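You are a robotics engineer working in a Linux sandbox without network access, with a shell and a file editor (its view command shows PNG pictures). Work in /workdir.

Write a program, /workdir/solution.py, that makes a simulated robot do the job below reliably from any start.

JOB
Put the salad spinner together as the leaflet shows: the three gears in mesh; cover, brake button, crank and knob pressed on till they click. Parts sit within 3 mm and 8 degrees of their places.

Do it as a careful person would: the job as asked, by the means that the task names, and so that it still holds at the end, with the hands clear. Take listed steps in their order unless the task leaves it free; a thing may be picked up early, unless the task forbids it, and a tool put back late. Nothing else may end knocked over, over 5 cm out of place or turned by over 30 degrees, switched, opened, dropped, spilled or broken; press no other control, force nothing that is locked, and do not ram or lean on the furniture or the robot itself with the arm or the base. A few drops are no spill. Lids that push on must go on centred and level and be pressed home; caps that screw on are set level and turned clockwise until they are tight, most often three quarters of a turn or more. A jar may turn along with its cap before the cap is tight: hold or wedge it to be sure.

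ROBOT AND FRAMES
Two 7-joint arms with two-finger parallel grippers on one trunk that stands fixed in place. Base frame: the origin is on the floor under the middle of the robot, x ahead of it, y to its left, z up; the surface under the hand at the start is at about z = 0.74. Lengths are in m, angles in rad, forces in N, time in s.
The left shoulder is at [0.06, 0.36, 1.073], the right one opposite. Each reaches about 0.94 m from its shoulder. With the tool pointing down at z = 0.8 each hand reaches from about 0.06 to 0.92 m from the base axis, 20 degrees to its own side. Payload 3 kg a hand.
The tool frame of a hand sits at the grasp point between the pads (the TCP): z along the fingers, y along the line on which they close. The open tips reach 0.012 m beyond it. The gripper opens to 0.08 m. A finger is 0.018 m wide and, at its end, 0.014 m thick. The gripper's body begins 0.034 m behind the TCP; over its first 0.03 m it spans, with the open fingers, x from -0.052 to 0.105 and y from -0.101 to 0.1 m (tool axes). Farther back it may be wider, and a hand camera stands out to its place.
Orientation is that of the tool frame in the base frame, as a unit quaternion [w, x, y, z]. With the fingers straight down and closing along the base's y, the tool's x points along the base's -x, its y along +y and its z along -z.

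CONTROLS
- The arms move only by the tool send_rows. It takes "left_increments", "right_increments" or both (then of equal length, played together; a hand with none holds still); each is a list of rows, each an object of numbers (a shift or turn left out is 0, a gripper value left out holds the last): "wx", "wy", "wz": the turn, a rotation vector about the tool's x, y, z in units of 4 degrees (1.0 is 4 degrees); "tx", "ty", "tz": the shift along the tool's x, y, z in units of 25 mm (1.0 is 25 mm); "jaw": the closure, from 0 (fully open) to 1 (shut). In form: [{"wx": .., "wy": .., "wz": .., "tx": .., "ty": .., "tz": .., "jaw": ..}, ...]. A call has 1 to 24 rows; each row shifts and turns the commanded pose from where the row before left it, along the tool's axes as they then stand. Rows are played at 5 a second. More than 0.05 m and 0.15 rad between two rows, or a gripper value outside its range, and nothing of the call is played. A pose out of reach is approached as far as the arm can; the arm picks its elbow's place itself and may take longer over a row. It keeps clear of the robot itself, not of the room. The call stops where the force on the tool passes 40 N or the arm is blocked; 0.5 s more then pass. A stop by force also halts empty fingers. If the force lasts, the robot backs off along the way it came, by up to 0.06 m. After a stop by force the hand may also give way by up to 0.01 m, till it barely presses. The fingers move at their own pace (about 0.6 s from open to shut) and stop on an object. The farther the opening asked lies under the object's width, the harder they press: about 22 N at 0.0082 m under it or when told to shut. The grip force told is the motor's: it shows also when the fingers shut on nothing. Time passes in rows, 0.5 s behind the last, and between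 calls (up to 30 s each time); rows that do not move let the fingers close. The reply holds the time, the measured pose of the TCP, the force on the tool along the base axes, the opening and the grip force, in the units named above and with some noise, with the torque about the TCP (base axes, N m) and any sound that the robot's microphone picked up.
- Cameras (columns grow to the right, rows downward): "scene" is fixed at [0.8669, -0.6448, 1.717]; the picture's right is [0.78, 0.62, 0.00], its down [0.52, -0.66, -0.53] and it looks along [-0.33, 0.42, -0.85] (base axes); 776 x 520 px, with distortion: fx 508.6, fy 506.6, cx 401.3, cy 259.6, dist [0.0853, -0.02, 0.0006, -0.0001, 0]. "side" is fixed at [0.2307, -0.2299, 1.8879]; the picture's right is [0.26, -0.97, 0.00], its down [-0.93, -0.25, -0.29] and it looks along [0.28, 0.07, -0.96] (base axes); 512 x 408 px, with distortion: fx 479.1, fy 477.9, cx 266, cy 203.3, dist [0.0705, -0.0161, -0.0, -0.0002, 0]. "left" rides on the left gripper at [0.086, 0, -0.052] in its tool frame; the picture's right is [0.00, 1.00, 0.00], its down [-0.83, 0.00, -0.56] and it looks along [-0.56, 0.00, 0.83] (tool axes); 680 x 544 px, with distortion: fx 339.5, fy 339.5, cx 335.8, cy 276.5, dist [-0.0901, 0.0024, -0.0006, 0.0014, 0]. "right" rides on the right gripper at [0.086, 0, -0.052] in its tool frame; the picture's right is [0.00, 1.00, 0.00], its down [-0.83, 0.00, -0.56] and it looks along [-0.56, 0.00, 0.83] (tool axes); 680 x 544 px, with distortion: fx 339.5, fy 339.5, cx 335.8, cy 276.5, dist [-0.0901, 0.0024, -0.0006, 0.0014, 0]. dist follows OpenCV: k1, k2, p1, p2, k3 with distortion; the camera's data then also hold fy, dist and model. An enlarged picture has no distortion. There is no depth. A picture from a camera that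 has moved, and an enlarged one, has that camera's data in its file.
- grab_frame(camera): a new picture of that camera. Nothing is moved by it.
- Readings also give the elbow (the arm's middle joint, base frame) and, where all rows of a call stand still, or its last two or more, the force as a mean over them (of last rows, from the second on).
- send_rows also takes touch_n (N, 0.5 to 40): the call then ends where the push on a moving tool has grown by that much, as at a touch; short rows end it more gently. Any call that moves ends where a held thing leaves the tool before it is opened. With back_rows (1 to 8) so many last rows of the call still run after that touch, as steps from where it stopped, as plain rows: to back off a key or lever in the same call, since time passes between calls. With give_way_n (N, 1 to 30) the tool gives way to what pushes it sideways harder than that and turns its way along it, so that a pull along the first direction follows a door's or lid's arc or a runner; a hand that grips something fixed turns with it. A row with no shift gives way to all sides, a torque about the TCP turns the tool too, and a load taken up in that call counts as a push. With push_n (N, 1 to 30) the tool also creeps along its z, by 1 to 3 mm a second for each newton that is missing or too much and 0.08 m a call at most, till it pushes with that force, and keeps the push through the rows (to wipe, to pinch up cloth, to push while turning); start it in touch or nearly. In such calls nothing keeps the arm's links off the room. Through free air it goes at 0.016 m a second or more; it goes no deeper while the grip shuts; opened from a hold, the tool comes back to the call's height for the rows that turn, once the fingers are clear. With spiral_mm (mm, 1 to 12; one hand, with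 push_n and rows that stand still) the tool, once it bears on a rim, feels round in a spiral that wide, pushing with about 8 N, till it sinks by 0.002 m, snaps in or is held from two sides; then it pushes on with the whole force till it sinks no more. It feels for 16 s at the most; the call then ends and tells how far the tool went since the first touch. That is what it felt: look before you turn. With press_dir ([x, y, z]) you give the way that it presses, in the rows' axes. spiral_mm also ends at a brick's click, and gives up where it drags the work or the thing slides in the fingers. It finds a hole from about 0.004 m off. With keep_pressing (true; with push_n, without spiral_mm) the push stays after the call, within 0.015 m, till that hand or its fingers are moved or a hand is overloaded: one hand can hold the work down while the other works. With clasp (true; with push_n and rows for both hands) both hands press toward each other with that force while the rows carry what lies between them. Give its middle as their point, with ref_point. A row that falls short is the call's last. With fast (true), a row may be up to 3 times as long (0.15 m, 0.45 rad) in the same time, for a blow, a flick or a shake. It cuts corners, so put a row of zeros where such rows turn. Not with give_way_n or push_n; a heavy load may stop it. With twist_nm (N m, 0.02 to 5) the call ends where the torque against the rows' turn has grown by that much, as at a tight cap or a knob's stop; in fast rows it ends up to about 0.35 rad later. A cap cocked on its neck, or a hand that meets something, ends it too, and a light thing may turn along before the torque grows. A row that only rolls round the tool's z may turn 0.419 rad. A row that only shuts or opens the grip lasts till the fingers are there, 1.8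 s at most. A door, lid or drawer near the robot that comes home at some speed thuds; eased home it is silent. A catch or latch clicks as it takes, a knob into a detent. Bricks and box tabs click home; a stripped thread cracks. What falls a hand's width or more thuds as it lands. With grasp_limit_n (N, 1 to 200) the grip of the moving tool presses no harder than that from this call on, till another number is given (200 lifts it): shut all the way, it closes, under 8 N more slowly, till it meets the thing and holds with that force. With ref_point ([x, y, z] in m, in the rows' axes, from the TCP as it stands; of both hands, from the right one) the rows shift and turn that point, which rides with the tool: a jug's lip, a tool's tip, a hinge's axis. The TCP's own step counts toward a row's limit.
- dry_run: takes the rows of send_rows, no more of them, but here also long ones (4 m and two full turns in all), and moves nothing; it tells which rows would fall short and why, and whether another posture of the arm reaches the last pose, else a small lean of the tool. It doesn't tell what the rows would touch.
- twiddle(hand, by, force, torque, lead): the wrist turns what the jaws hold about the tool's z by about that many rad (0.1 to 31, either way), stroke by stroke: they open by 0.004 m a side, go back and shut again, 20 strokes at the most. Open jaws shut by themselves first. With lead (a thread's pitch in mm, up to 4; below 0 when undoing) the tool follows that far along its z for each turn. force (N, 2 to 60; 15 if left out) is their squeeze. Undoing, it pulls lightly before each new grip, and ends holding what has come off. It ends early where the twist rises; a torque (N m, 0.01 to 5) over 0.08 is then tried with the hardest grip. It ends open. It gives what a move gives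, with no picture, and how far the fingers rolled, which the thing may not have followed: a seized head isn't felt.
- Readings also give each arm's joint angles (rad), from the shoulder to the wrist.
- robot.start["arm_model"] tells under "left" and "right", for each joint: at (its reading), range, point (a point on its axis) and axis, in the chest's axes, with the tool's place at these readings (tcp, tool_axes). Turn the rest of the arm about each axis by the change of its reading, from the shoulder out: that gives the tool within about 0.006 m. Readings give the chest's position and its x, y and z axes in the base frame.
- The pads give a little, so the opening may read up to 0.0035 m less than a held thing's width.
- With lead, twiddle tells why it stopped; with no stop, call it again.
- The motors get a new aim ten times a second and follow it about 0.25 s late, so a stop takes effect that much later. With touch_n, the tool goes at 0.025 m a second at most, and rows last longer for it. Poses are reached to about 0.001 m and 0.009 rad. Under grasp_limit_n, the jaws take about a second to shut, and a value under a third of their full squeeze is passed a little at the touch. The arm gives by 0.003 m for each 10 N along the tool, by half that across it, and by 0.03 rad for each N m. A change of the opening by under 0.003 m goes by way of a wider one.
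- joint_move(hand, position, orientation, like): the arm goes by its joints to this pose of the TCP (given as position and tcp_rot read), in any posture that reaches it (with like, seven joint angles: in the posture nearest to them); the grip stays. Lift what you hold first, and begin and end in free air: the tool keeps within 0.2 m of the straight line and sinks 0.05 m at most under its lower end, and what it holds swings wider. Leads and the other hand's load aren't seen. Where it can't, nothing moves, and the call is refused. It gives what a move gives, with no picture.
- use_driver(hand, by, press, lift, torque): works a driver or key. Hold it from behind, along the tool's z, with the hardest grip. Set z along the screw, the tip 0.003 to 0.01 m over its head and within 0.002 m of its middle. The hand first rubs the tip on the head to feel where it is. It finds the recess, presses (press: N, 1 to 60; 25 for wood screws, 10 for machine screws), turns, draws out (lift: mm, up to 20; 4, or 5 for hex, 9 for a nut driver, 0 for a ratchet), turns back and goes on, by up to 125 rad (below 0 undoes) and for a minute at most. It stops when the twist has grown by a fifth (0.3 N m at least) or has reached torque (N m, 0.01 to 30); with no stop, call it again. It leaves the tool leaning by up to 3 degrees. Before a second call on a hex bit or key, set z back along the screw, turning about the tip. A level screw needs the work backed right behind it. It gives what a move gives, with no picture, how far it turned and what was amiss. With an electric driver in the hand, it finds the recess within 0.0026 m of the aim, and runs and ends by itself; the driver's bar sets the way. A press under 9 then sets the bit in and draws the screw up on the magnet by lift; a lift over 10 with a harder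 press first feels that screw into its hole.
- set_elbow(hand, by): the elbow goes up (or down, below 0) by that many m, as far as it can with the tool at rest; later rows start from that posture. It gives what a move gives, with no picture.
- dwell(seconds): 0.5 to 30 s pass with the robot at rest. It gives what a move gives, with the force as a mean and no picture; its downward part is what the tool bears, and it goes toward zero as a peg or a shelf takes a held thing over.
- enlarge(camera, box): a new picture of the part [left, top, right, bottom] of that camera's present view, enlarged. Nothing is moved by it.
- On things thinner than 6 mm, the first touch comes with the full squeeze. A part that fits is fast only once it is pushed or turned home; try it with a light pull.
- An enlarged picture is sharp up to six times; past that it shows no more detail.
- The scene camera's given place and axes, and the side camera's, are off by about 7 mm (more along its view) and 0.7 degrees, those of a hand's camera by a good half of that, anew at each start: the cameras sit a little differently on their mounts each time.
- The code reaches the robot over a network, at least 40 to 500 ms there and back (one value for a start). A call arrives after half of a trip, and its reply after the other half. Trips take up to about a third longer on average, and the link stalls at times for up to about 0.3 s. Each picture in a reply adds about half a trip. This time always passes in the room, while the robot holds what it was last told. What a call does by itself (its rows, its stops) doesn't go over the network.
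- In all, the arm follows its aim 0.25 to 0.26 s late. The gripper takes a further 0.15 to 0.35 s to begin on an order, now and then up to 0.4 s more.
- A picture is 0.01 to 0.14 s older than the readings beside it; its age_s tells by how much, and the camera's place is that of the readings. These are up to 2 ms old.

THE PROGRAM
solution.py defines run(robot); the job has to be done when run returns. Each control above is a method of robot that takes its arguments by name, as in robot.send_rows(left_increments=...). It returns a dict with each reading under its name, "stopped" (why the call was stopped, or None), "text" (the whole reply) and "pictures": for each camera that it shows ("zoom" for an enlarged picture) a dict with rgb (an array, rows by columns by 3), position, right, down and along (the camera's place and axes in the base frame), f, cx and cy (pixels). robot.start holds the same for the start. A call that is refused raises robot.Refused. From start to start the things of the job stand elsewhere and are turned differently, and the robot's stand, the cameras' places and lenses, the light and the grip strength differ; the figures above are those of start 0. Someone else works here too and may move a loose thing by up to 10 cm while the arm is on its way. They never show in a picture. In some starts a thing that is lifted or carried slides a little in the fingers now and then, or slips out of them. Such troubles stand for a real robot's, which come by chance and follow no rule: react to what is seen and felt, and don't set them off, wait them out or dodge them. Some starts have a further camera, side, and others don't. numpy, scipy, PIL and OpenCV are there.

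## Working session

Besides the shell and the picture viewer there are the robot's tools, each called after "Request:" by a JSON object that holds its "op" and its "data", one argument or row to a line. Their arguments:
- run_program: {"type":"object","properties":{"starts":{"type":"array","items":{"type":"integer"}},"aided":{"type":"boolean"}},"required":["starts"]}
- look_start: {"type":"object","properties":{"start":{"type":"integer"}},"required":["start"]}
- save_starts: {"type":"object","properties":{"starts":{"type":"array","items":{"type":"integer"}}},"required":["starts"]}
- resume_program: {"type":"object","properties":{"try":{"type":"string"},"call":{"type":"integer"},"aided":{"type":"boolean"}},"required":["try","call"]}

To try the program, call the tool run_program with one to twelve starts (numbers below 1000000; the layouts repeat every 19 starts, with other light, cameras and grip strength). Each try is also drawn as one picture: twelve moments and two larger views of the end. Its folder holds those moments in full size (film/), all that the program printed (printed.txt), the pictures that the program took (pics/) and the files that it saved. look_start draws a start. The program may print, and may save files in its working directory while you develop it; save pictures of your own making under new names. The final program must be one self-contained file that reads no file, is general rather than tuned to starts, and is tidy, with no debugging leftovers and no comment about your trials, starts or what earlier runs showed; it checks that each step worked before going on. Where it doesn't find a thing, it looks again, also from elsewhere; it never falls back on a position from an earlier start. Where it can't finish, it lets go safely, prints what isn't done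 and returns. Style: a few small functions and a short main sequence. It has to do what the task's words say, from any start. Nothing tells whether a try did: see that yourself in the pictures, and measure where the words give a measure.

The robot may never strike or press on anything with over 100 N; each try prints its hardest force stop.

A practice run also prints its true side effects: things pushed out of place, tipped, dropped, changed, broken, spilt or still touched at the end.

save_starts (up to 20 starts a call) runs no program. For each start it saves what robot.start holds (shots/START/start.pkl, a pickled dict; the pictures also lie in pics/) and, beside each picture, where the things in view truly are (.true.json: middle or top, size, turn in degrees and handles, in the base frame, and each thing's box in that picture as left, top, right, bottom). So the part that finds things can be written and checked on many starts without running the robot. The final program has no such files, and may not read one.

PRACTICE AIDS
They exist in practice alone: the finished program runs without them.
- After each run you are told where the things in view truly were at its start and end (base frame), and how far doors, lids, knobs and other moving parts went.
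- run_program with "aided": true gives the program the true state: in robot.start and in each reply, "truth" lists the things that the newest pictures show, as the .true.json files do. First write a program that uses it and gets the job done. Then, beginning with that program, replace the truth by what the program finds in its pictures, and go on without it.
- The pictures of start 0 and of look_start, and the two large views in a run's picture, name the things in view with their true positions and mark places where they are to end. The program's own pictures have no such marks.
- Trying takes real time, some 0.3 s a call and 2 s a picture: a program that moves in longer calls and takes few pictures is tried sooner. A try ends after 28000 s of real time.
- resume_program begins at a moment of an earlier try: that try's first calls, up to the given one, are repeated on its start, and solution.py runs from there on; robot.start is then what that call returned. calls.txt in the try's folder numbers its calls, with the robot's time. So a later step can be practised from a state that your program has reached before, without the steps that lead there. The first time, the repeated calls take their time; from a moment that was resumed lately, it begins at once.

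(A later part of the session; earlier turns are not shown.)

Request:
{"op": "run_program", "data": {
  "starts": [57,58,59,60,61,62,63,64,65,66,67,75],
  "aided": true
}}

```text
start 57: the program ran to its end; ended at 808 s after 417 calls; force stops 0; side effects: none; picture: runs/016_start57/film.png
truly, at the start (base frame, m): spinner bowl middle [0.596, -0.099, 0.784], turned -89.0 degrees; spinner basket middle [0.656, 0.299, 0.786], turned -14.0 degrees; drive disc middle [0.667, 0.091, 0.775], turned -180.0 degrees; spinner lid middle [0.632, -0.306, 0.768], turned -176.0 degrees; small gear middle [0.417, 0.33, 0.744], turned -113.0 degrees; idler gear middle [0.452, 0.071, 0.754], turned -156.0 degrees; large gear middle [0.519, 0.118, 0.772], turned 176.0 degrees; gear cover middle [0.666, -0.553, 0.769], turned -113.0 degrees; brake button middle [0.542, -0.526, 0.763], turned 44.0 degrees; spinner crank middle [0.441, -0.102, 0.753], turned -63.0 degrees; spinner knob middle [0.557, -0.448, 0.766], turned 38.0 degrees; prep board middle [0.59, 0.179, 0.746], turned -91.0 degrees; prep board middle [0.587, -0.37, 0.746], turned -91.0 degrees; spinner leaflet middle [0.873, -0.022, 0.873], turned -93.0 degrees
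truly, at the end (base frame, m): spinner bowl middle [0.595, -0.098, 0.784], turned -89.0 degrees; spinner basket middle [0.595, -0.098, 0.782], turned 0.0 degrees; drive disc middle [0.596, -0.098, 0.829], turned 180.0 degrees; spinner lid middle [0.596, -0.097, 0.838], turned -89.0 degrees; small gear middle [0.417, 0.33, 0.744], turned -113.0 degrees; idler gear middle [0.452, 0.071, 0.754], turned -156.0 degrees; large gear middle [0.519, 0.118, 0.772], turned 176.0 degrees; gear cover middle [0.666, -0.553, 0.769], turned -113.0 degrees; brake button middle [0.542, -0.526, 0.763], turned 44.0 degrees; spinner crank middle [0.441, -0.102, 0.753], turned -63.0 degrees; spinner knob middle [0.557, -0.448, 0.766], turned 38.0 degrees
basket: it slipped out of the fingers
disc: it slipped out of the fingers
lid: it slipped out of the fingers (forced)
disc: it has been knocked off
Stopped because experiment over. Not fitted: small gear, idler gear, large gear, cover, brake button, crank, knob.

start 58: the program ran to its end; ended at 709 s after 347 calls; force stops 0; side effects: none; picture: runs/016_start58/film.png
truly, at the start (base frame, m): spinner bowl middle [0.589, 0.005, 0.784], turned -90.0 degrees; spinner basket middle [0.641, 0.426, 0.786], turned 77.0 degrees; drive disc middle [0.634, 0.191, 0.775], turned -90.0 degrees; spinner lid middle [0.626, -0.193, 0.768], turned -90.0 degrees; small gear middle [0.427, 0.372, 0.744], turned -28.0 degrees; idler gear middle [0.453, 0.454, 0.752], turned 22.0 degrees; large gear middle [0.437, 0.075, 0.76], turned 39.0 degrees; gear cover middle [0.714, -0.405, 0.769], turned -55.0 degrees; brake button middle [0.458, -0.309, 0.763], turned -102.0 degrees; spinner crank middle [0.404, -0.111,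 0.753], turned -74.0 degrees; spinner knob middle [0.411, -0.237, 0.752], turned -99.0 degrees; prep board middle [0.584, 0.281, 0.746], turned -90.0 degrees; prep board middle [0.584, -0.271, 0.746], turned -90.0 degrees
truly, at the end (base frame, m): spinner bowl middle [0.589, 0.006, 0.784], turned -90.0 degrees; spinner basket middle [0.589, 0.006, 0.782], turned 85.0 degrees; drive disc middle [0.59, 0.006, 0.829], turned -89.0 degrees; spinner lid middle [0.59, 0.006, 0.838], turned -87.0 degrees; small gear middle [0.427, 0.372, 0.744], turned -28.0 degrees; idler gear middle [0.453, 0.454, 0.752], turned 22.0 degrees; large gear middle [0.437, 0.075, 0.76], turned 39.0 degrees; gear cover middle [0.714, -0.405, 0.769], turned -55.0 degrees; brake button middle [0.458, -0.309, 0.763], turned -102.0 degrees; spinner crank middle [0.404, -0.111, 0.753], turned -74.0 degrees; spinner knob middle [0.411, -0.237, 0.752], turned -99.0 degrees
basket: it slipped out of the fingers (forced)
disc: it is no longer where it was seen
lid: it slipped out of the fingers (forced)
lid: it is no longer where it was seen
Stopped because experiment over. Not fitted: small gear, idler gear, large gear, cover, brake button, crank, knob.

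start 59: the program ran to its end; ended at 634 s after 341 calls; force stops 0; side effects: none; picture: runs/016_start59/film.png
truly, at the start (base frame, m): spinner bowl middle [0.486, -0.094, 0.784], turned -94.0 degrees; spinner basket middle [0.58, 0.351, 0.786], turned -46.0 degrees; drive disc middle [0.533, 0.132, 0.775], turned 28.0 degrees; spinner lid middle [0.526, -0.293, 0.768], turned -90.0 degrees; small gear middle [0.328, 0.104, 0.744], turned 49.0 degrees; idler gear middle [0.302, 0.26, 0.745], turned 75.0 degrees; large gear middle [0.388, 0.368, 0.767], turned 64.0 degrees; gear cover middle [0.631, -0.479, 0.768], turned 179.0 degrees; brake button middle [0.616, -0.172, 0.751], turned 111.0 degrees; spinner crank middle [0.295, -0.204, 0.753], turned -43.0 degrees; spinner knob middle [0.391, -0.313, 0.766], turned -125.0 degrees; spinner leaflet middle [0.783, -0.134, 0.873], turned -78.0 degrees; prep board middle [0.48, 0.187, 0.746], turned -87.0 degrees; prep board middle [0.484, -0.371, 0.746], turned -90.0 degrees
truly, at the end (base frame, m): spinner bowl middle [0.486, -0.094, 0.784], turned -94.0 degrees; spinner basket middle [0.485, -0.094, 0.782], turned -58.0 degrees; drive disc middle [0.485, -0.094, 0.829], turned -6.0 degrees; spinner lid middle [0.485, -0.094, 0.838], turned -94.0 degrees; small gear middle [0.328, 0.104, 0.744], turned 49.0 degrees; idler gear middle [0.302, 0.26, 0.745], turned 75.0 degrees; large gear middle [0.388, 0.368, 0.767], turned 64.0 degrees; gear cover middle [0.631, -0.479, 0.768], turned 179.0 degrees; brake button middle [0.616, -0.172, 0.751], turned 111.0 degrees; spinner crank middle [0.295, -0.204, 0.753], turned -43.0 degrees; spinner knob middle [0.391, -0.313, 0.766],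 turned -125.0 degrees
lid: it slipped out of the fingers (forced)
disc: it has been knocked off
Stopped because experiment over. Not fitted: small gear, idler gear, large gear, cover, brake button, crank, knob.

start 60: the program ran to its end; ended at 650 s after 323 calls; force stops 0; side effects: none; picture: runs/016_start60/film.png
truly, at the start (base frame, m): spinner bowl middle [0.546, -0.043, 0.784], turned -89.0 degrees; spinner basket middle [0.584, 0.362, 0.786], turned -132.0 degrees; drive disc middle [0.584, 0.141, 0.775], turned -90.0 degrees; spinner lid middle [0.575, -0.237, 0.768], turned -90.0 degrees; small gear middle [0.412, 0.449, 0.744], turned -47.0 degrees; idler gear middle [0.385, 0.397, 0.745], turned 90.0 degrees; large gear middle [0.451, 0.133, 0.772], turned -144.0 degrees; gear cover middle [0.645, -0.428, 0.771], turned 104.0 degrees; brake button middle [0.696, -0.287, 0.751], turned -24.0 degrees; spinner crank middle [0.363, -0.032, 0.753], turned 19.0 degrees; spinner knob middle [0.518, -0.522, 0.754], turned -57.0 degrees; prep board middle [0.534, 0.231, 0.746], turned -90.0 degrees; prep board middle [0.533, -0.315, 0.746], turned -90.0 degrees; spinner leaflet middle [0.828, -0.062, 0.873], turned -89.0 degrees
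truly, at the end (base frame, m): spinner bowl middle [0.546, -0.043, 0.784], turned -89.0 degrees; spinner basket middle [0.546, -0.043, 0.782], turned -120.0 degrees; drive disc middle [0.546, -0.043, 0.829], turned -62.0 degrees; spinner lid middle [0.546, -0.043, 0.838], turned -64.0 degrees; small gear middle [0.412, 0.449, 0.744], turned -47.0 degrees; idler gear middle [0.385, 0.397, 0.745], turned 90.0 degrees; large gear middle [0.451, 0.133, 0.772], turned -144.0 degrees; gear cover middle [0.645, -0.428, 0.771], turned 104.0 degrees; brake button middle [0.696, -0.287, 0.751], turned -24.0 degrees; spinner crank middle [0.363, -0.032, 0.753], turned 19.0 degrees; spinner knob middle [0.518, -0.522, 0.754], turned -57.0 degrees
disc: it slipped out of the fingers (forced)
lid: it slipped out of the fingers (forced)
Stopped because experiment over. Not fitted: small gear, idler gear, large gear, cover, brake button, crank, knob.

start 61: the program ran to its end; ended at 684 s after 356 calls; force stops 0; side effects: none; picture: runs/016_start61/film.png
truly, at the start (base frame, m): spinner bowl middle [0.639, -0.095, 0.784], turned -90.0 degrees; spinner basket middle [0.694, 0.371, 0.783], turned -165.0 degrees; drive disc middle [0.684, 0.091, 0.775], turned -90.0 degrees; spinner lid middle [0.676, -0.293, 0.768], turned -90.0 degrees; small gear middle [0.449, 0.096, 0.744], turned 48.0 degrees; idler gear middle [0.475, 0.035, 0.745], turned -171.0 degrees; large gear middle [0.514, 0.386, 0.76], turned -34.0 degrees; gear cover middle [0.703, -0.575, 0.767], turned -115.0 degrees; brake button middle [0.486, -0.488, 0.751], turned 95.0 degrees; spinner crank middle [0.467, -0.243, 0.753], turned 8.0 degrees; spinner knob middle [0.557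, -0.337, 0.766], turned 55.0 degrees; prep board middle [0.634, -0.371, 0.746], turned -90.0 degrees; prep board middle [0.634, 0.181, 0.746], turned -90.0 degrees
truly, at the end (base frame, m): spinner bowl middle [0.639, -0.095, 0.784], turned -90.0 degrees; spinner basket middle [0.639, -0.095, 0.782], turned -148.0 degrees; drive disc middle [0.639, -0.095, 0.829], turned -88.0 degrees; spinner lid middle [0.639, -0.096, 0.838], turned -89.0 degrees; small gear middle [0.449, 0.096, 0.744], turned 48.0 degrees; idler gear middle [0.475, 0.035, 0.745], turned -171.0 degrees; large gear middle [0.514, 0.386, 0.76], turned -34.0 degrees; gear cover middle [0.703, -0.575, 0.767], turned -115.0 degrees; brake button middle [0.486, -0.488, 0.751], turned 95.0 degrees; spinner crank middle [0.467, -0.243, 0.753], turned 8.0 degrees; spinner knob middle [0.557, -0.337, 0.766], turned 55.0 degrees
basket: it slipped out of the fingers (forced)
disc: it is no longer where it was seen
lid: it is no longer where it was seen
lid: it slipped out of the fingers (forced)
Stopped because experiment over. Not fitted: small gear, idler gear, large gear, cover, brake button, crank, knob.

start 62: the program ran to its end; ended at 732 s after 290 calls; force stops 0; side effects: none; picture: runs/016_start62/film.png
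truly, at the start (base frame, m): spinner bowl middle [0.618, -0.102, 0.784], turned 6.0 degrees; spinner basket middle [0.7, 0.288, 0.786], turned 66.0 degrees; drive disc middle [0.634, 0.091, 0.775], turned -90.0 degrees; spinner lid middle [0.615, -0.311, 0.768], turned -91.0 degrees; small gear middle [0.425, 0.224, 0.744], turned -15.0 degrees; idler gear middle [0.488, 0.069, 0.757], turned 66.0 degrees; large gear middle [0.396, 0.035, 0.76], turned 135.0 degrees; gear cover middle [0.478, -0.572, 0.768], turned 117.0 degrees; brake button middle [0.741, -0.441, 0.751], turned 7.0 degrees; spinner crank middle [0.399, -0.401, 0.753], turned 97.0 degrees; spinner knob middle [0.491, -0.26, 0.766], turned 120.0 degrees; prep board middle [0.573, -0.388, 0.746], turned -91.0 degrees; prep board middle [0.584, 0.181, 0.746], turned -90.0 degrees
truly, at the end (base frame, m): spinner bowl middle [0.618, -0.102, 0.784], turned 6.0 degrees; spinner basket middle [0.618, -0.102, 0.782], turned 55.0 degrees; drive disc middle [0.618, -0.103, 0.829], turned -60.0 degrees; spinner lid middle [0.618, -0.102, 0.838], turned -62.0 degrees; small gear middle [0.425, 0.224, 0.744], turned -15.0 degrees; idler gear middle [0.488, 0.069, 0.757], turned 66.0 degrees; large gear middle [0.396, 0.035, 0.76], turned 135.0 degrees; gear cover middle [0.478, -0.572, 0.768], turned 117.0 degrees; brake button middle [0.741, -0.441, 0.751], turned 7.0 degrees; spinner crank middle [0.399, -0.401, 0.753], turned 97.0 degrees; spinner knob middle [0.491, -0.26, 0.766], turned 120.0 degrees
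lid: it slipped out of the fingers (forced)
Stopped because experiment over. Not fitted: small gear, idler gear, large gear, cover, brake button, crank, knob.

start 63: the program ran to its end; ended at 1105 s after 423 calls; force stops 0; side effects: none; picture: runs/016_start63/film.png
truly, at the start (base frame, m): spinner bowl middle [0.631, -0.043, 0.784], turned -90.0 degrees; spinner basket middle [0.682, 0.319, 0.786], turned -90.0 degrees; drive disc middle [0.684, 0.141, 0.775], turned -90.0 degrees; spinner lid middle [0.679, -0.245, 0.768], turned -91.0 degrees; small gear middle [0.757, 0.466, 0.744], turned 58.0 degrees; idler gear middle [0.493, -0.024, 0.745], turned -154.0 degrees; large gear middle [0.504, 0.255, 0.772], turned -28.0 degrees; gear cover middle [0.639, -0.482, 0.771], turned -120.0 degrees; brake button middle [0.738, -0.377, 0.763], turned -39.0 degrees; spinner crank middle [0.448, -0.258, 0.753], turned 107.0 degrees; spinner knob middle [0.556, -0.169, 0.766], turned -89.0 degrees; prep board middle [0.634, 0.231, 0.746], turned -90.0 degrees; prep board middle [0.635, -0.322, 0.746], turned -91.0 degrees; spinner leaflet middle [0.931, -0.073, 0.873], turned -98.0 degrees
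truly, at the end (base frame, m): spinner bowl middle [0.63, -0.043, 0.784], turned -90.0 degrees; spinner basket middle [0.63, -0.044, 0.782], turned -62.0 degrees; drive disc middle [0.63, -0.044, 0.829], turned -118.0 degrees; spinner lid middle [0.63, -0.044, 0.838], turned -117.0 degrees; small gear middle [0.757, 0.466, 0.744], turned 58.0 degrees; idler gear middle [0.493, -0.024, 0.745], turned -154.0 degrees; large gear middle [0.504, 0.255, 0.772], turned -28.0 degrees; gear cover middle [0.639, -0.482, 0.771], turned -120.0 degrees; brake button middle [0.738, -0.377, 0.763], turned -39.0 degrees; spinner crank middle [0.448, -0.258, 0.753], turned 107.0 degrees; spinner knob middle [0.556, -0.169, 0.766], turned -89.0 degrees
basket: it slipped out of the fingers (forced)
disc: it is no longer where it was seen
lid: it slipped out of the fingers (forced)
Stopped because experiment over. Not fitted: small gear, idler gear, large gear, cover, brake button, crank, knob.

start 64: the program ran to its end; ended at 839 s after 295 calls; force stops 0; side effects: none; picture: runs/016_start64/film.png
truly, at the start (base frame, m): spinner bowl middle [0.595, -0.037, 0.784], turned -84.0 degrees; spinner basket middle [0.622, 0.355, 0.786], turned 158.0 degrees; drive disc middle [0.638, 0.155, 0.775], turned -90.0 degrees; spinner lid middle [0.618, -0.243, 0.768], turned -90.0 degrees; small gear middle [0.398, 0.277, 0.744], turned -169.0 degrees; idler gear middle [0.413, 0.173, 0.745], turned 43.0 degrees; large gear middle [0.447, -0.052, 0.76], turned 23.0 degrees; gear cover middle [0.547, -0.516, 0.766], turned -177.0 degrees; brake button middle [0.395, -0.234, 0.751], turned 142.0 degrees; spinner crank middle [0.453, -0.356, 0.765], turned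 -60.0 degrees; spinner knob middle [0.594, -0.412, 0.766], turned -28.0 degrees; prep board middle [0.576, -0.321, 0.746], turned -90.0 degrees; prep board middle [0.588, 0.245, 0.746], turned -90.0 degrees
truly, at the end (base frame, m): spinner bowl middle [0.594, -0.038, 0.784], turned -84.0 degrees; spinner basket middle [0.593, -0.039, 0.782], turned 148.0 degrees; drive disc middle [0.595, -0.02, 0.836], turned -118.0 degrees; spinner lid middle [0.618, -0.243, 0.768], turned -90.0 degrees; small gear middle [0.398, 0.277, 0.744], turned -169.0 degrees; idler gear middle [0.413, 0.173, 0.745], turned 43.0 degrees; large gear middle [0.447, -0.052, 0.76], turned 23.0 degrees; gear cover middle [0.547, -0.516, 0.766], turned -177.0 degrees; brake button middle [0.395, -0.234, 0.751], turned 142.0 degrees; spinner crank middle [0.453, -0.356, 0.765], turned -60.0 degrees; spinner knob middle [0.594, -0.412, 0.766], turned -28.0 degrees
disc: it slipped out of the fingers (forced)
Stopped because the basket is nowhere to be seen. Not fitted: disc, lid, small gear, idler gear, large gear, cover, brake button, crank, knob.

start 65: the program ran to its end; ended at 1765 s after 588 calls; force stops 0; side effects: none; picture: runs/016_start65/film.png
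truly, at the start (base frame, m): spinner bowl middle [0.68, -0.045, 0.784], turned -90.0 degrees; spinner basket middle [0.777, 0.325, 0.786], turned 88.0 degrees; drive disc middle [0.747, 0.14, 0.775], turned -170.0 degrees; spinner lid middle [0.726, -0.243, 0.768], turned -90.0 degrees; small gear middle [0.561, 0.265, 0.756], turned 70.0 degrees; idler gear middle [0.547, -0.098, 0.745], turned 97.0 degrees; large gear middle [0.568, 0.41, 0.769], turned 168.0 degrees; gear cover middle [0.812, -0.474, 0.768], turned 102.0 degrees; brake button middle [0.501, -0.271, 0.751], turned -88.0 degrees; spinner crank middle [0.54, -0.263, 0.753], turned -82.0 degrees; spinner knob middle [0.66, -0.395, 0.766], turned 127.0 degrees; prep board middle [0.684, 0.231, 0.746], turned -90.0 degrees; prep board middle [0.684, -0.321, 0.746], turned -90.0 degrees
truly, at the end (base frame, m): spinner bowl middle [0.679, -0.046, 0.784], turned -90.0 degrees; spinner basket middle [0.679, -0.046, 0.782], turned 91.0 degrees; drive disc middle [0.679, -0.046, 0.829], turned -150.0 degrees; spinner lid middle [0.661, -0.261, 0.768], turned -56.0 degrees; small gear middle [0.561, 0.265, 0.756], turned 70.0 degrees; idler gear middle [0.547, -0.098, 0.745], turned 97.0 degrees; large gear middle [0.568, 0.41, 0.769], turned 168.0 degrees; gear cover middle [0.812, -0.474, 0.768], turned 102.0 degrees; brake button middle [0.501, -0.271, 0.751], turned -88.0 degrees; spinner crank middle [0.54, -0.263, 0.753], turned -82.0 degrees; spinner knob middle [0.66, -0.395, 0.766], turned 127.0 degrees
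disc: it slipped out of the fingers (forced)
lid: it slipped out of the fingers (forced)
disc: it has been knocked off
disc: there is no way to take hold of it
Stopped because the basket is nowhere to be seen. Not fitted: disc, lid, small gear, idler gear, large gear, cover, brake button, crank, knob.

start 66: the program ran to its end; ended at 787 s after 328 calls; force stops 0; side effects: none; picture: runs/016_start66/film.png
truly, at the start (base frame, m): spinner bowl middle [0.72, -0.15, 0.784], turned 2.0 degrees; spinner basket middle [0.828, 0.236, 0.784], turned -151.0 degrees; drive disc middle [0.763, 0.049, 0.775], turned 90.0 degrees; spinner lid middle [0.726, -0.343, 0.768], turned -90.0 degrees; small gear middle [0.671, 0.267, 0.756], turned 176.0 degrees; idler gear middle [0.511, 0.136, 0.745], turned -60.0 degrees; large gear middle [0.527, 0.004, 0.766], turned -89.0 degrees; gear cover middle [0.768, -0.615, 0.767], turned -78.0 degrees; brake button middle [0.633, -0.623, 0.751], turned -26.0 degrees; spinner crank middle [0.515, -0.336, 0.753], turned 161.0 degrees; spinner knob middle [0.506, -0.253, 0.754], turned 125.0 degrees; prep board middle [0.684, -0.421, 0.746], turned -90.0 degrees; prep board middle [0.684, 0.131, 0.746], turned -90.0 degrees
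truly, at the end (base frame, m): spinner bowl middle [0.72, -0.151, 0.784], turned 2.0 degrees; spinner basket middle [0.72, -0.151, 0.782], turned 176.0 degrees; drive disc middle [0.72, -0.151, 0.829], turned 118.0 degrees; spinner lid middle [0.72, -0.151, 0.838], turned -60.0 degrees; small gear middle [0.671, 0.267, 0.756], turned 176.0 degrees; idler gear middle [0.511, 0.136, 0.745], turned -60.0 degrees; large gear middle [0.527, 0.004, 0.766], turned -89.0 degrees; gear cover middle [0.768, -0.615, 0.767], turned -78.0 degrees; brake button middle [0.633, -0.623, 0.751], turned -26.0 degrees; spinner crank middle [0.515, -0.336, 0.753], turned 161.0 degrees; spinner knob middle [0.506, -0.253, 0.754], turned 125.0 degrees
disc: it slipped out of the fingers
lid: it slipped out of the fingers (forced)
Stopped because experiment over. Not fitted: small gear, idler gear, large gear, cover, brake button, crank, knob.

start 67: the program ran to its end; ended at 1099 s after 540 calls; force stops 0; side effects: none; picture: runs/016_start67/film.png
truly, at the start (base frame, m): spinner bowl middle [0.641, 0.002, 0.784], turned -93.0 degrees; spinner basket middle [0.722, 0.464, 0.784], turned -90.0 degrees; drive disc middle [0.623, 0.189, 0.775], turned 88.0 degrees; spinner lid middle [0.679, -0.254, 0.768], turned -89.0 degrees; small gear middle [0.497, 0.123, 0.752], turned -70.0 degrees; idler gear middle [0.447, 0.242, 0.745], turned 144.0 degrees; large gear middle [0.478, 0.378, 0.766], turned -170.0 degrees; gear cover middle [0.678, -0.473, 0.766], turned -10.0 degrees; brake button middle [0.459, -0.046, 0.751], turned 92.0 degrees; spinner crank middle [0.514, -0.471, 0.753], turned 86.0 degrees; spinner knob middle [0.468, -0.37, 0.752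], turned -89.0 degrees; prep board middle [0.634, 0.281, 0.746], turned -90.0 degrees; prep board middle [0.634, -0.271, 0.746], turned -90.0 degrees
truly, at the end (base frame, m): spinner bowl middle [0.644, -0.003, 0.784], turned -95.0 degrees; spinner basket middle [0.644, -0.004, 0.782], turned -121.0 degrees; drive disc middle [0.644, -0.004, 0.829], turned 111.0 degrees; spinner lid middle [0.644, -0.004, 0.838], turned -67.0 degrees; small gear middle [0.497, 0.123, 0.752], turned -70.0 degrees; idler gear middle [0.447, 0.242, 0.745], turned 144.0 degrees; large gear middle [0.478, 0.378, 0.766], turned -170.0 degrees; gear cover middle [0.678, -0.473, 0.766], turned -10.0 degrees; brake button middle [0.459, -0.046, 0.751], turned 92.0 degrees; spinner crank middle [0.514, -0.471, 0.753], turned 86.0 degrees; spinner knob middle [0.468, -0.37, 0.752], turned -89.0 degrees
disc: it slipped out of the fingers (forced)
disc: it would not go on
lid: it slipped out of the fingers (forced)
disc: it has been knocked off
lid: there is no way to take hold of it
lid: a finger met something
Stopped because experiment over. Not fitted: small gear, idler gear, large gear, cover, brake button, crank, knob.

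start 75: the program ran to its end; ended at 1992 s after 730 calls; force stops 0; side effects: none; picture: runs/016_start75/film.png
truly, at the start (base frame, m): spinner bowl middle [0.535, -0.091, 0.784], turned -93.0 degrees; spinner basket middle [0.601, 0.351, 0.786], turned 151.0 degrees; drive disc middle [0.576, 0.095, 0.775], turned -91.0 degrees; spinner lid middle [0.576, -0.293, 0.768], turned -90.0 degrees; small gear middle [0.465, 0.278, 0.756], turned -125.0 degrees; idler gear middle [0.368, -0.081, 0.745], turned 109.0 degrees; large gear middle [0.344, -0.155, 0.76], turned 131.0 degrees; gear cover middle [0.679, -0.472, 0.769], turned 73.0 degrees; brake button middle [0.371, -0.462, 0.751], turned 152.0 degrees; spinner crank middle [0.529, -0.565, 0.753], turned 162.0 degrees; spinner knob middle [0.39, -0.351, 0.754], turned -78.0 degrees; prep board middle [0.534, -0.371, 0.746], turned -90.0 degrees; prep board middle [0.528, 0.186, 0.746], turned -91.0 degrees; spinner leaflet middle [0.803, -0.099, 0.873], turned -93.0 degrees
truly, at the end (base frame, m): spinner bowl middle [0.535, -0.091, 0.784], turned -93.0 degrees; spinner basket middle [0.536, -0.091, 0.782], turned 138.0 degrees; drive disc middle [0.536, -0.091, 0.829], turned -39.0 degrees; spinner lid middle [0.536, -0.091, 0.838], turned -125.0 degrees; small gear middle [0.465, 0.278, 0.756], turned -125.0 degrees; idler gear middle [0.368, -0.081, 0.745], turned 109.0 degrees; large gear middle [0.344, -0.155, 0.76], turned 131.0 degrees; gear cover middle [0.679, -0.472, 0.769], turned 73.0 degrees; brake button middle [0.371, -0.462, 0.751], turned 152.0 degrees; spinner crank middle [0.529, -0.565, 0.753], turned 162.0 degrees; spinner knob middle [0.39, -0.351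, 0.754], turned -78.0 degrees
basket: it slipped out of the fingers (forced)
disc: it is no longer where it was seen
disc: it slipped out of the fingers
lid: it slipped out of the fingers (forced)
disc: it has been knocked off
disc: there is no way to take hold of it
disc: there is no way to take hold of it
Stopped because experiment over. Not fitted: small gear, idler gear, large gear, cover, brake button, crank, knob.
```

```bash
cd /workdir; ls; wc -l src/*; cat mk.sh; cat tr.sh; cat ed.py; ls runs | tail -20
```

```text
M5.pkl
M5b.pkl
MT7.pkl
build.py
dev.py
devload.py
devlog.py
devwrap.py
dimfit.py
dims.py
ed.py
exp1.py
exp2.py
exp3.py
exp4.py
exp5.py
exp6.py
exp7.py
fake.py
lib0.py
mk.sh
mont.py
pics
runs
shots
solution.py
src
start0
summ.py
t1.py
t10.py
t11.py
t12.py
t13.py
t14.py
t15.py
t16.py
t17.py
t18.py
t19.py
t2.py
t20.py
t21.py
t22.py
t23.py
t24.py
t25.py
t26.py
t27.py
t28.py
t29.py
t3.py
t30.py
t31.py
t32.py
t33.py
t34.py
t35.py
t36.py
t4.py
t5.py
t6.py
t7.py
t8.py
t9.py
tr.sh
v
   96 src/a_geometry.py
   97 src/b_shape.py
  180 src/c_fit.py
  140 src/d_parts.py
  162 src/e_arm.py
  111 src/f_survey.py
   57 src/g_search.py
  124 src/h_bench.py
  171 src/i_find.py
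  127 src/j_plan.py
  218 src/k_hands.py
 1483 total
#!/bin/sh
# mk.sh dev | final
cd /workdir
F="src/a_geometry.py src/b_shape.py src/d_parts.py src/c_fit.py src/g_search.py src/e_arm.py src/f_survey.py src/h_bench.py src/i_find.py src/j_plan.py src/k_hands.py"
if [ "$1" = dev ]; then shift; python3 build.py $F devwrap.py "$@"; else python3 build.py $F; fi
python3 -c "import ast;ast.parse(open('solution.py').read())" && python3 -m pyflakes solution.py 2>/dev/null; wc -l solution.py
#!/bin/sh
# tr.sh RUN START [before] [after] : context of setbacks
grep -B${3:-3} -A${4:-0} -E '!!|Traceback|Error' runs/$1_start$2/trace.txt | sed -E 's/the force on the tool changed.*/F/; s/true tilt/tt/; s/ +/ /g; s/stopped in row/row/' | cut -c1-175
def sub(f,a,b):
    f='/workdir/src/'+f+'.py' if '.' not in f else f
    s=open(f).read(); assert s.count(a)==1,(f,s.count(a),a); open(f,'w').write(s.replace(a,b))
def between(f,a,b,new):
    f='/workdir/src/'+f+'.py' if '.' not in f else f
    s=open(f).read(); i=s.index(a); j=s.index(b,i) if b else len(s); open(f,'w').write(s[:i]+new+s[j:])
014_start47
014_start48
014_start49
014_start50
014_start52
014_start56
015_start1000
015_start1006
016_start57
016_start58
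016_start59
016_start60
016_start61
016_start62
016_start63
016_start64
016_start65
016_start66
016_start67
016_start75
```

```bash
cd /workdir; cat src/i_find.py src/j_plan.py
```

```text
# ---------------------------------------------------------------- finding the parts

SURVEYS = (((0.38, 0.2, 0, 72), (0.66, 0.3, 0, 65), (0.44, 0.5, 0, 76)),  # the left camera's x, y, heading, elevation
           ((0.58, 0.14, -45, 80), (0.34, 0.32, -20, 85), (0.58, 0.56, 0, 85)))


def survey(bench, stations=SURVEYS[0]):
    """Wide pictures of the whole table from both hands."""
    bench.views = []
    for arm in map(bench.use, bench.arms):
        for x, y, heading, elevation in stations:
            goal = viewpoint((x, y * arm.sign, TABLE + 0.43), heading * arm.sign * DEG, elevation * DEG, 0)
            with contextlib.suppress(Setback):
                bench.travel(arm, goal)
            bench.views.append(arm.picture(apply(arm.tool @ MOUNT, (0, 0, 0.4)), 1))
        if arm.grey is None:
            arm.grey = np.median([table_chroma(view) for view in bench.views[-3:]], axis=0)


def chart(bench):
    bench.boards, bench.leaflet = board_outlines(bench.views), leaflet_pose(bench.views)


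def surveyed_spots(bench, part):
    """Where the survey shows something like the part: on the table, on a board, or on or against the spinner."""
    clutter = np.concatenate([np.zeros((0, 3)), *bench.clouds(without=part)])[::3]
    levels = [(level, 1, clutter) for level in (TABLE, TABLE + BOARD)]
    if len(bench.stack) > 1:
        i, j = (bench.hints[BOWL][:2] - CORNER) / CELL
        near = cv2.circle(np.zeros(np.rint(EXTENT / CELL).astype(int)), (int(j), int(i)), int(0.18 / CELL), 0.9, -1)
        heights = [bench.poses[LID][2, 3] + 0.012] if LID in bench.stack else [TABLE + 0.05, TABLE + 0.08]
        levels += [(level, near, clutter[clutter[:, 2] > level + 0.01]) for level in heights]
    return likely_spots(part, bench.views, levels)


def places_to_look(bench, part):
    if part in bench.hints:
        yield bench.hints[part]
    elif bench.views:
        yield from surveyed_spots(bench, part)
    for stations in SURVEYS:
        survey(bench, stations)
        yield from surveyed_spots(bench, part)


def find(bench, part):
    """Looks for the part from close by, where it was last and then wherever the surveys suggest; notes its pose."""
    best, most = None, SEEN
    for spot in places_to_look(bench, part):
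        try:
            arm = bench.use(bench.arms_for(spot, bench.hints.get(BOWL, spot))[0])
            T, found = search(part, bench.look(arm, spot, part.shape.radius + 0.018, part), spot)
        except Setback:
            continue
        taken = any(np.linalg.norm(apply(T, part.shape.middle) - bench.hints[other]) < 8 * MM
                    for other in bench.poses if other is not part and other.shape.radius < 0.04)
        if found > most and not taken:
            best, most = T, found
        if most > FAIR:
            break
    if best is None:
        raise Stuck(f'the {part.name} is nowhere to be seen')
    bench.note(part, best)
    return best


def calibrate(bench, arm):
    """Finds how the camera sits on the hand, from pictures of a large flat part at different tilts of the tool."""
    bench.use(arm)
    shots = (70, 1.6), (88, 1), (35, 1.1), (80, 1.1), (38, 1.1)
    targets = [(part, spot) for part in (DISC, LID) for spot in surveyed_spots(bench, part)[:1]]
    for part, spot in sorted(targets, key=lambda target: np.linalg.norm(target[1] - arm.shoulder)):
        views = bench.look(arm, spot, part.shape.radius + 0.02, part, shots)
        T, _ = search(part, views[:1], spot)
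        for reach in (0.02, 0.005, 0, 0):
            T, found = refine(part.shape, T, views, reach, calibrate=True)
        if found > SURE:
            bench.note(part, T)
            return
        arm.mount = MOUNT
    raise Stuck('the disc and the lid are not seen clearly')


def fit_among(bench, part, T, views, turned=False, **options):
    """Refines the part's pose where the other known parts may hide some of it. turned: it may have spun round."""
    own = [view.covers for view in views]
    for view in views:
        view.covers = view.covers + [(other.shape, P) for other, P in bench.poses.items() if other is not part]
    fit = polish(part.shape, T, views, **options)
    if turned:
        other = best_twin(part, T, views, **options)
        fit = other if other[1] > fit[1] + 0.04 else fit
    for view, covers in zip(views, own):
        view.covers = covers
    return fit


def carrier(bench):
    """The part that shows best where the spinner stands."""
    return LID if LID in bench.stack else bench.stack[-1]


def move_stack(bench, motion):
    for part in bench.stack:
        bench.note(part, motion @ bench.poses[part])


def follow(bench, views, parts=()):
    """Brings the spinner's pose up to date, and the turns of these parts of it; tells whether it was seen."""
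    top = carrier(bench)
    T, found = fit_among(bench, top, bench.poses[top], views, reach=8 * MM, doubt=(8, 8, 1, 1, 1, 10))
    if found < SEEN:
        return False
    move_stack(bench, T @ inv(bench.poses[top]))
    for part in parts:
        if part in bench.stack and part is not top:
            T, found = fit_among(bench, part, bench.poses[part], views, turned=True, doubt=(1, 1, 0.5, 3, 3, 15))
            if found > SEEN:
                bench.note(part, T)
    return True


def relocate(bench):
    """Finds the spinner anew. If its top part has been knocked off, that no longer counts as fitted."""
    top = carrier(bench)
    before = bench.poses[top]
    T = find(bench, top)
    if top in (BASKET, DISC) and (tilt_of(T) > 6 * DEG or abs(T[2, 3] - before[2, 3]) > 4 * MM):
        print(f'{top.name}: it has been knocked off')
        bench.stack.remove(top)
    else:
        bench.note(top, before)
        move_stack(bench, T @ inv(before))


def seat_of(bench, part, turn):
    """The part's place on the spinner, with this one of its possible turns (degrees)."""
    base = bench.poses[part.base]
    if part.mate:
        mate, ratio, period = part.mate
        turn += wrap(ratio * yaw_of(inv(base) @ bench.poses[mate]) / DEG, period)
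    return pose(apply(base, np.array(part.seat) * MM), (0, 0, yaw_of(base) + turn * DEG))


def in_place(bench, part):
    T = inv(bench.poses[part.base]) @ bench.poses[part]
    shift = T[:3, 3] / MM - part.seat
    play = 2.5 if LID in bench.stack else 4
    return part.base in bench.stack and np.hypot(*shift[:2]) < play and abs(shift[2]) < 2.5 and tilt_of(T) < 6 * DEG


def confirm(bench, part, views):
    """Tells whether the part is seen where it was left; forgets its pose if not."""
    T, found = fit_among(bench, part, bench.poses.pop(part), views, reach=5 * MM, doubt=(5, 5, 5, 8, 8, 15))
    if found > SEEN:
        bench.note(part, T)
    return found > SEEN


def inspect(bench, part):
    """Looks at the spinner, and at the part if it was left on it."""
    point = apply(seat_of(bench, part, 0), part.shape.middle)
    left_there = part in bench.poses and np.linalg.norm(bench.hints[part] - point) < 0.04
    arm = bench.active if left_there else bench.use(bench.arms_for(point)[0])
    views = bench.look(arm, point, 0.07 if LID in bench.stack else 0.105, part)
    if left_there and LID not in bench.stack and confirm(bench, part, views):
        return  # it hides the rest
    if not follow(bench, views, (part.base,)):
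        relocate(bench)
    if left_there and part in bench.poses:
        confirm(bench, part, views)
# ---------------------------------------------------------------- choosing how to hold a part and where to put it

@dataclass
class Hold:
    tool: np.ndarray  # the tool's pose in the part's frame
    width: float


def squeeze(relief, T, opening):
    """A cost for how close the hand comes to things at this pose; infinite if it would meet one."""
    if relief.room(T, hand_cloud(opening)) < -0.5 * MM:
        return np.inf
    return sum(relief.room(T, hand_cloud(opening, spare)) < -0.5 * MM for spare in (1.5, 3))


def holds(bench, arm, part, step):
    """The ways in which this arm can take hold of the part, so many degrees apart, each with a cost."""
    T, relief = bench.poses[part], bench.relief()
    level = np.arctan2(T[2, 1], T[2, 0]) / DEG
    for rank, (middle, width, angles) in enumerate(part.grips):
        turns = spins(level + np.arange(0, 360, step) if angles is None else angles)
        for turn, lean in itertools.product(turns, range(-180, 180, 5)):
            for back in (0, 1.5, 3, 4.5, 6):
                tool = middle @ turn @ pitch(lean * DEG) @ rise(PAD + back * MM) @ DOWN
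                tilt = tilt_of(T @ tool @ DOWN)
                if tilt > 56 * DEG or arm.strain(T @ tool) == np.inf:
                    break
                cost = squeeze(relief, T @ tool, width + 8 * MM)
                if cost < np.inf:
                    cost += arm.strain(T @ tool) + 1.5 * bench.mishaps_at(T @ tool)
                    yield cost + tilt / (40 * DEG) + back / 2 + 2 * rank, Hold(tool, width)
                    break


def seats(bench, part):
    """Offers, for a hold, the part's possible places on the spinner: (cost, pose, turn)."""
    options = [(seat_of(bench, part, turn), turn) for turn in part.fits]
    if part in (LID, CRANK):
        facing = -90 * DEG if part is LID else yaw_of(bench.poses[LID]) + np.pi
        options = [min(options, key=lambda option: abs(wrap(yaw_of(option[0]) - facing)))]

    def offer(hold):
        lean, aside, dip = tilt_of(hold.tool @ DOWN), np.linalg.norm(hold.tool[:2, 3]), max(0, -hold.tool[2, 0])
        usable = lean < 31 * DEG and aside < 0.02 and dip < 0.2  # a camera that dips more sees the part edge on
        return [(lean / (8 * DEG) + 4 * dip, T, turn) for T, turn in options if usable]
    return offer


def free_spots(bench, part, relief, count=4):
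    """Level, empty places among the parts; best near this one, clear of tall things and in both arms' reach."""
    step = 4 * MM
    heights = cv2.dilate(relief.fine, np.ones((5, 5)))[::4, ::4]
    size = 2 * int((np.linalg.norm(part.shape.cloud[:, :2], axis=1).max() + 0.022) / step) + 1
    uneven = cv2.morphologyEx(heights, cv2.MORPH_GRADIENT, cv2.getStructuringElement(cv2.MORPH_ELLIPSE, (size, size)))
    places = CORNER + step * np.moveaxis(np.indices(heights.shape), 0, -1)
    known = np.concatenate([*bench.boards, [hint[:2] for hint in bench.hints.values()]])
    table = cv2.fillConvexPoly(np.zeros(heights.shape), cv2.convexHull(np.int32((known - CORNER)[:, ::-1] / step)), 1)
    clear = step * cv2.distanceTransform(np.uint8(heights < TABLE + 0.035), cv2.DIST_L2, 5)
    cost = np.linalg.norm(places - bench.hints[part][:2], axis=2) + 4 * np.maximum(0, 0.13 - clear)
    for arm in bench.arms:
        away = np.linalg.norm(places - arm.shoulder[:2], axis=2)
        cost += 3 * np.maximum(0, away - 0.72) + 3 * np.maximum(0, 0.42 - away)
    cost[(uneven > MM) | (heights > TABLE + BOARD + MM) | (table == 0)] = np.inf
    while count and cost.min() < np.inf:
        at = np.unravel_index(cost.argmin(), cost.shape)
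        yield np.array([*places[at], heights[at]])
        cost[np.linalg.norm(places - places[at], axis=2) < 0.08] = np.inf
        count -= 1


def rests(bench, part, relief):
    """Offers, for a hold, ways to set the part down as upright and as handy as may be: (cost, pose, None)."""
    (middle, width, angles), seat = part.grips[0], seats(bench, part)
    tools = [middle @ turn @ rise(PAD) @ DOWN for turn in spins(range(0, 360, 30) if angles is None else angles)]
    wanted = [(arm, tool) for arm, tool in itertools.product(bench.arms, tools)
              if any(arm.strain(T @ tool) < 2 for _, T, _ in seat(Hold(tool, width)))]
    places = []
    for (rank, spot), turn in itertools.product(enumerate(free_spots(bench, part, relief)), spins(range(0, 360, 30))):
        T = pose(spot) @ turn
        next_holds = [arm.strain(T @ tool) + squeeze(relief, T @ tool, width) for arm, tool in wanted]
        places.append((rank / 2 + min([4, *next_holds]), T))

    def offer(hold):
        stances = []
        for lean in range(-45, 60, 5):
            T = pitch(lean * DEG) @ DOWN @ inv(hold.tool)
            T = spin(-yaw_of(T)) @ T
            T = pose(-np.r_[apply(T, part.shape.middle)[:2], apply(T, part.shape.cloud[::7])[:, 2].min()]) @ T
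            if apply(T @ hold.tool, hand_cloud(hold.width))[:, 2].min() > -0.5 * MM:
                stances.append((tilt_of(T) / (3 * DEG) + abs(lean) / 40, T))
        return [(cost + price, P @ T, None) for cost, T in sorted(stances, key=first)[:3] for price, P in places]
    return offer


def choose(arm, start, held, offer, relief):
    """The cheapest hold and goal that the arm can do, as (hold, goal, turn); None if there is none."""
    options = [(cost + price, hold, T, turn) for cost, hold in held for price, T, turn in offer(hold)]
    checked = []
    for cost, hold, T, turn in sorted(options, key=first):
        if len(checked) >= 12 and cost > checked[11][0]:
            break
        cost += arm.strain(T @ hold.tool)
        if cost < np.inf:
            cost += squeeze(relief, T @ hold.tool, hold.width + 3 * MM)
            cost += abs(arm.heading(T @ hold.tool) - arm.heading(start @ hold.tool)) / 3
        if cost < np.inf:
            checked = sorted([*checked, (cost, hold, T, turn)], key=first)
    for _, hold, T, turn in checked[:12]:
        if arm.reaches(*(rise(up) @ P @ hold.tool for P, up in ((start, 0), (start, 0.06), (T, 0.06), (T, 0)))):
            return hold, T, turn
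    return None


def plan(bench, part):
    """The arm, hold, goal and turn for taking the part to its place or else to a free spot (the turn is then None)."""
    T, relief = bench.poses[part], bench.relief(without=part)
    for step in (15, 5):
        options = {arm: list(holds(bench, arm, part, step)) for arm in bench.arms_for(T[:3, 3], bench.hints[BOWL])}
        offers = [seats(bench, part)] if part.base in bench.stack else []
        for offer, arm in itertools.product([*offers, rests(bench, part, relief)], options):
            way = options[arm] and choose(bench.use(arm), T, options[arm], offer, relief)
            if way:
                return arm, *way
    del bench.poses[part]
    raise Setback('there is no way to take hold of it')
```

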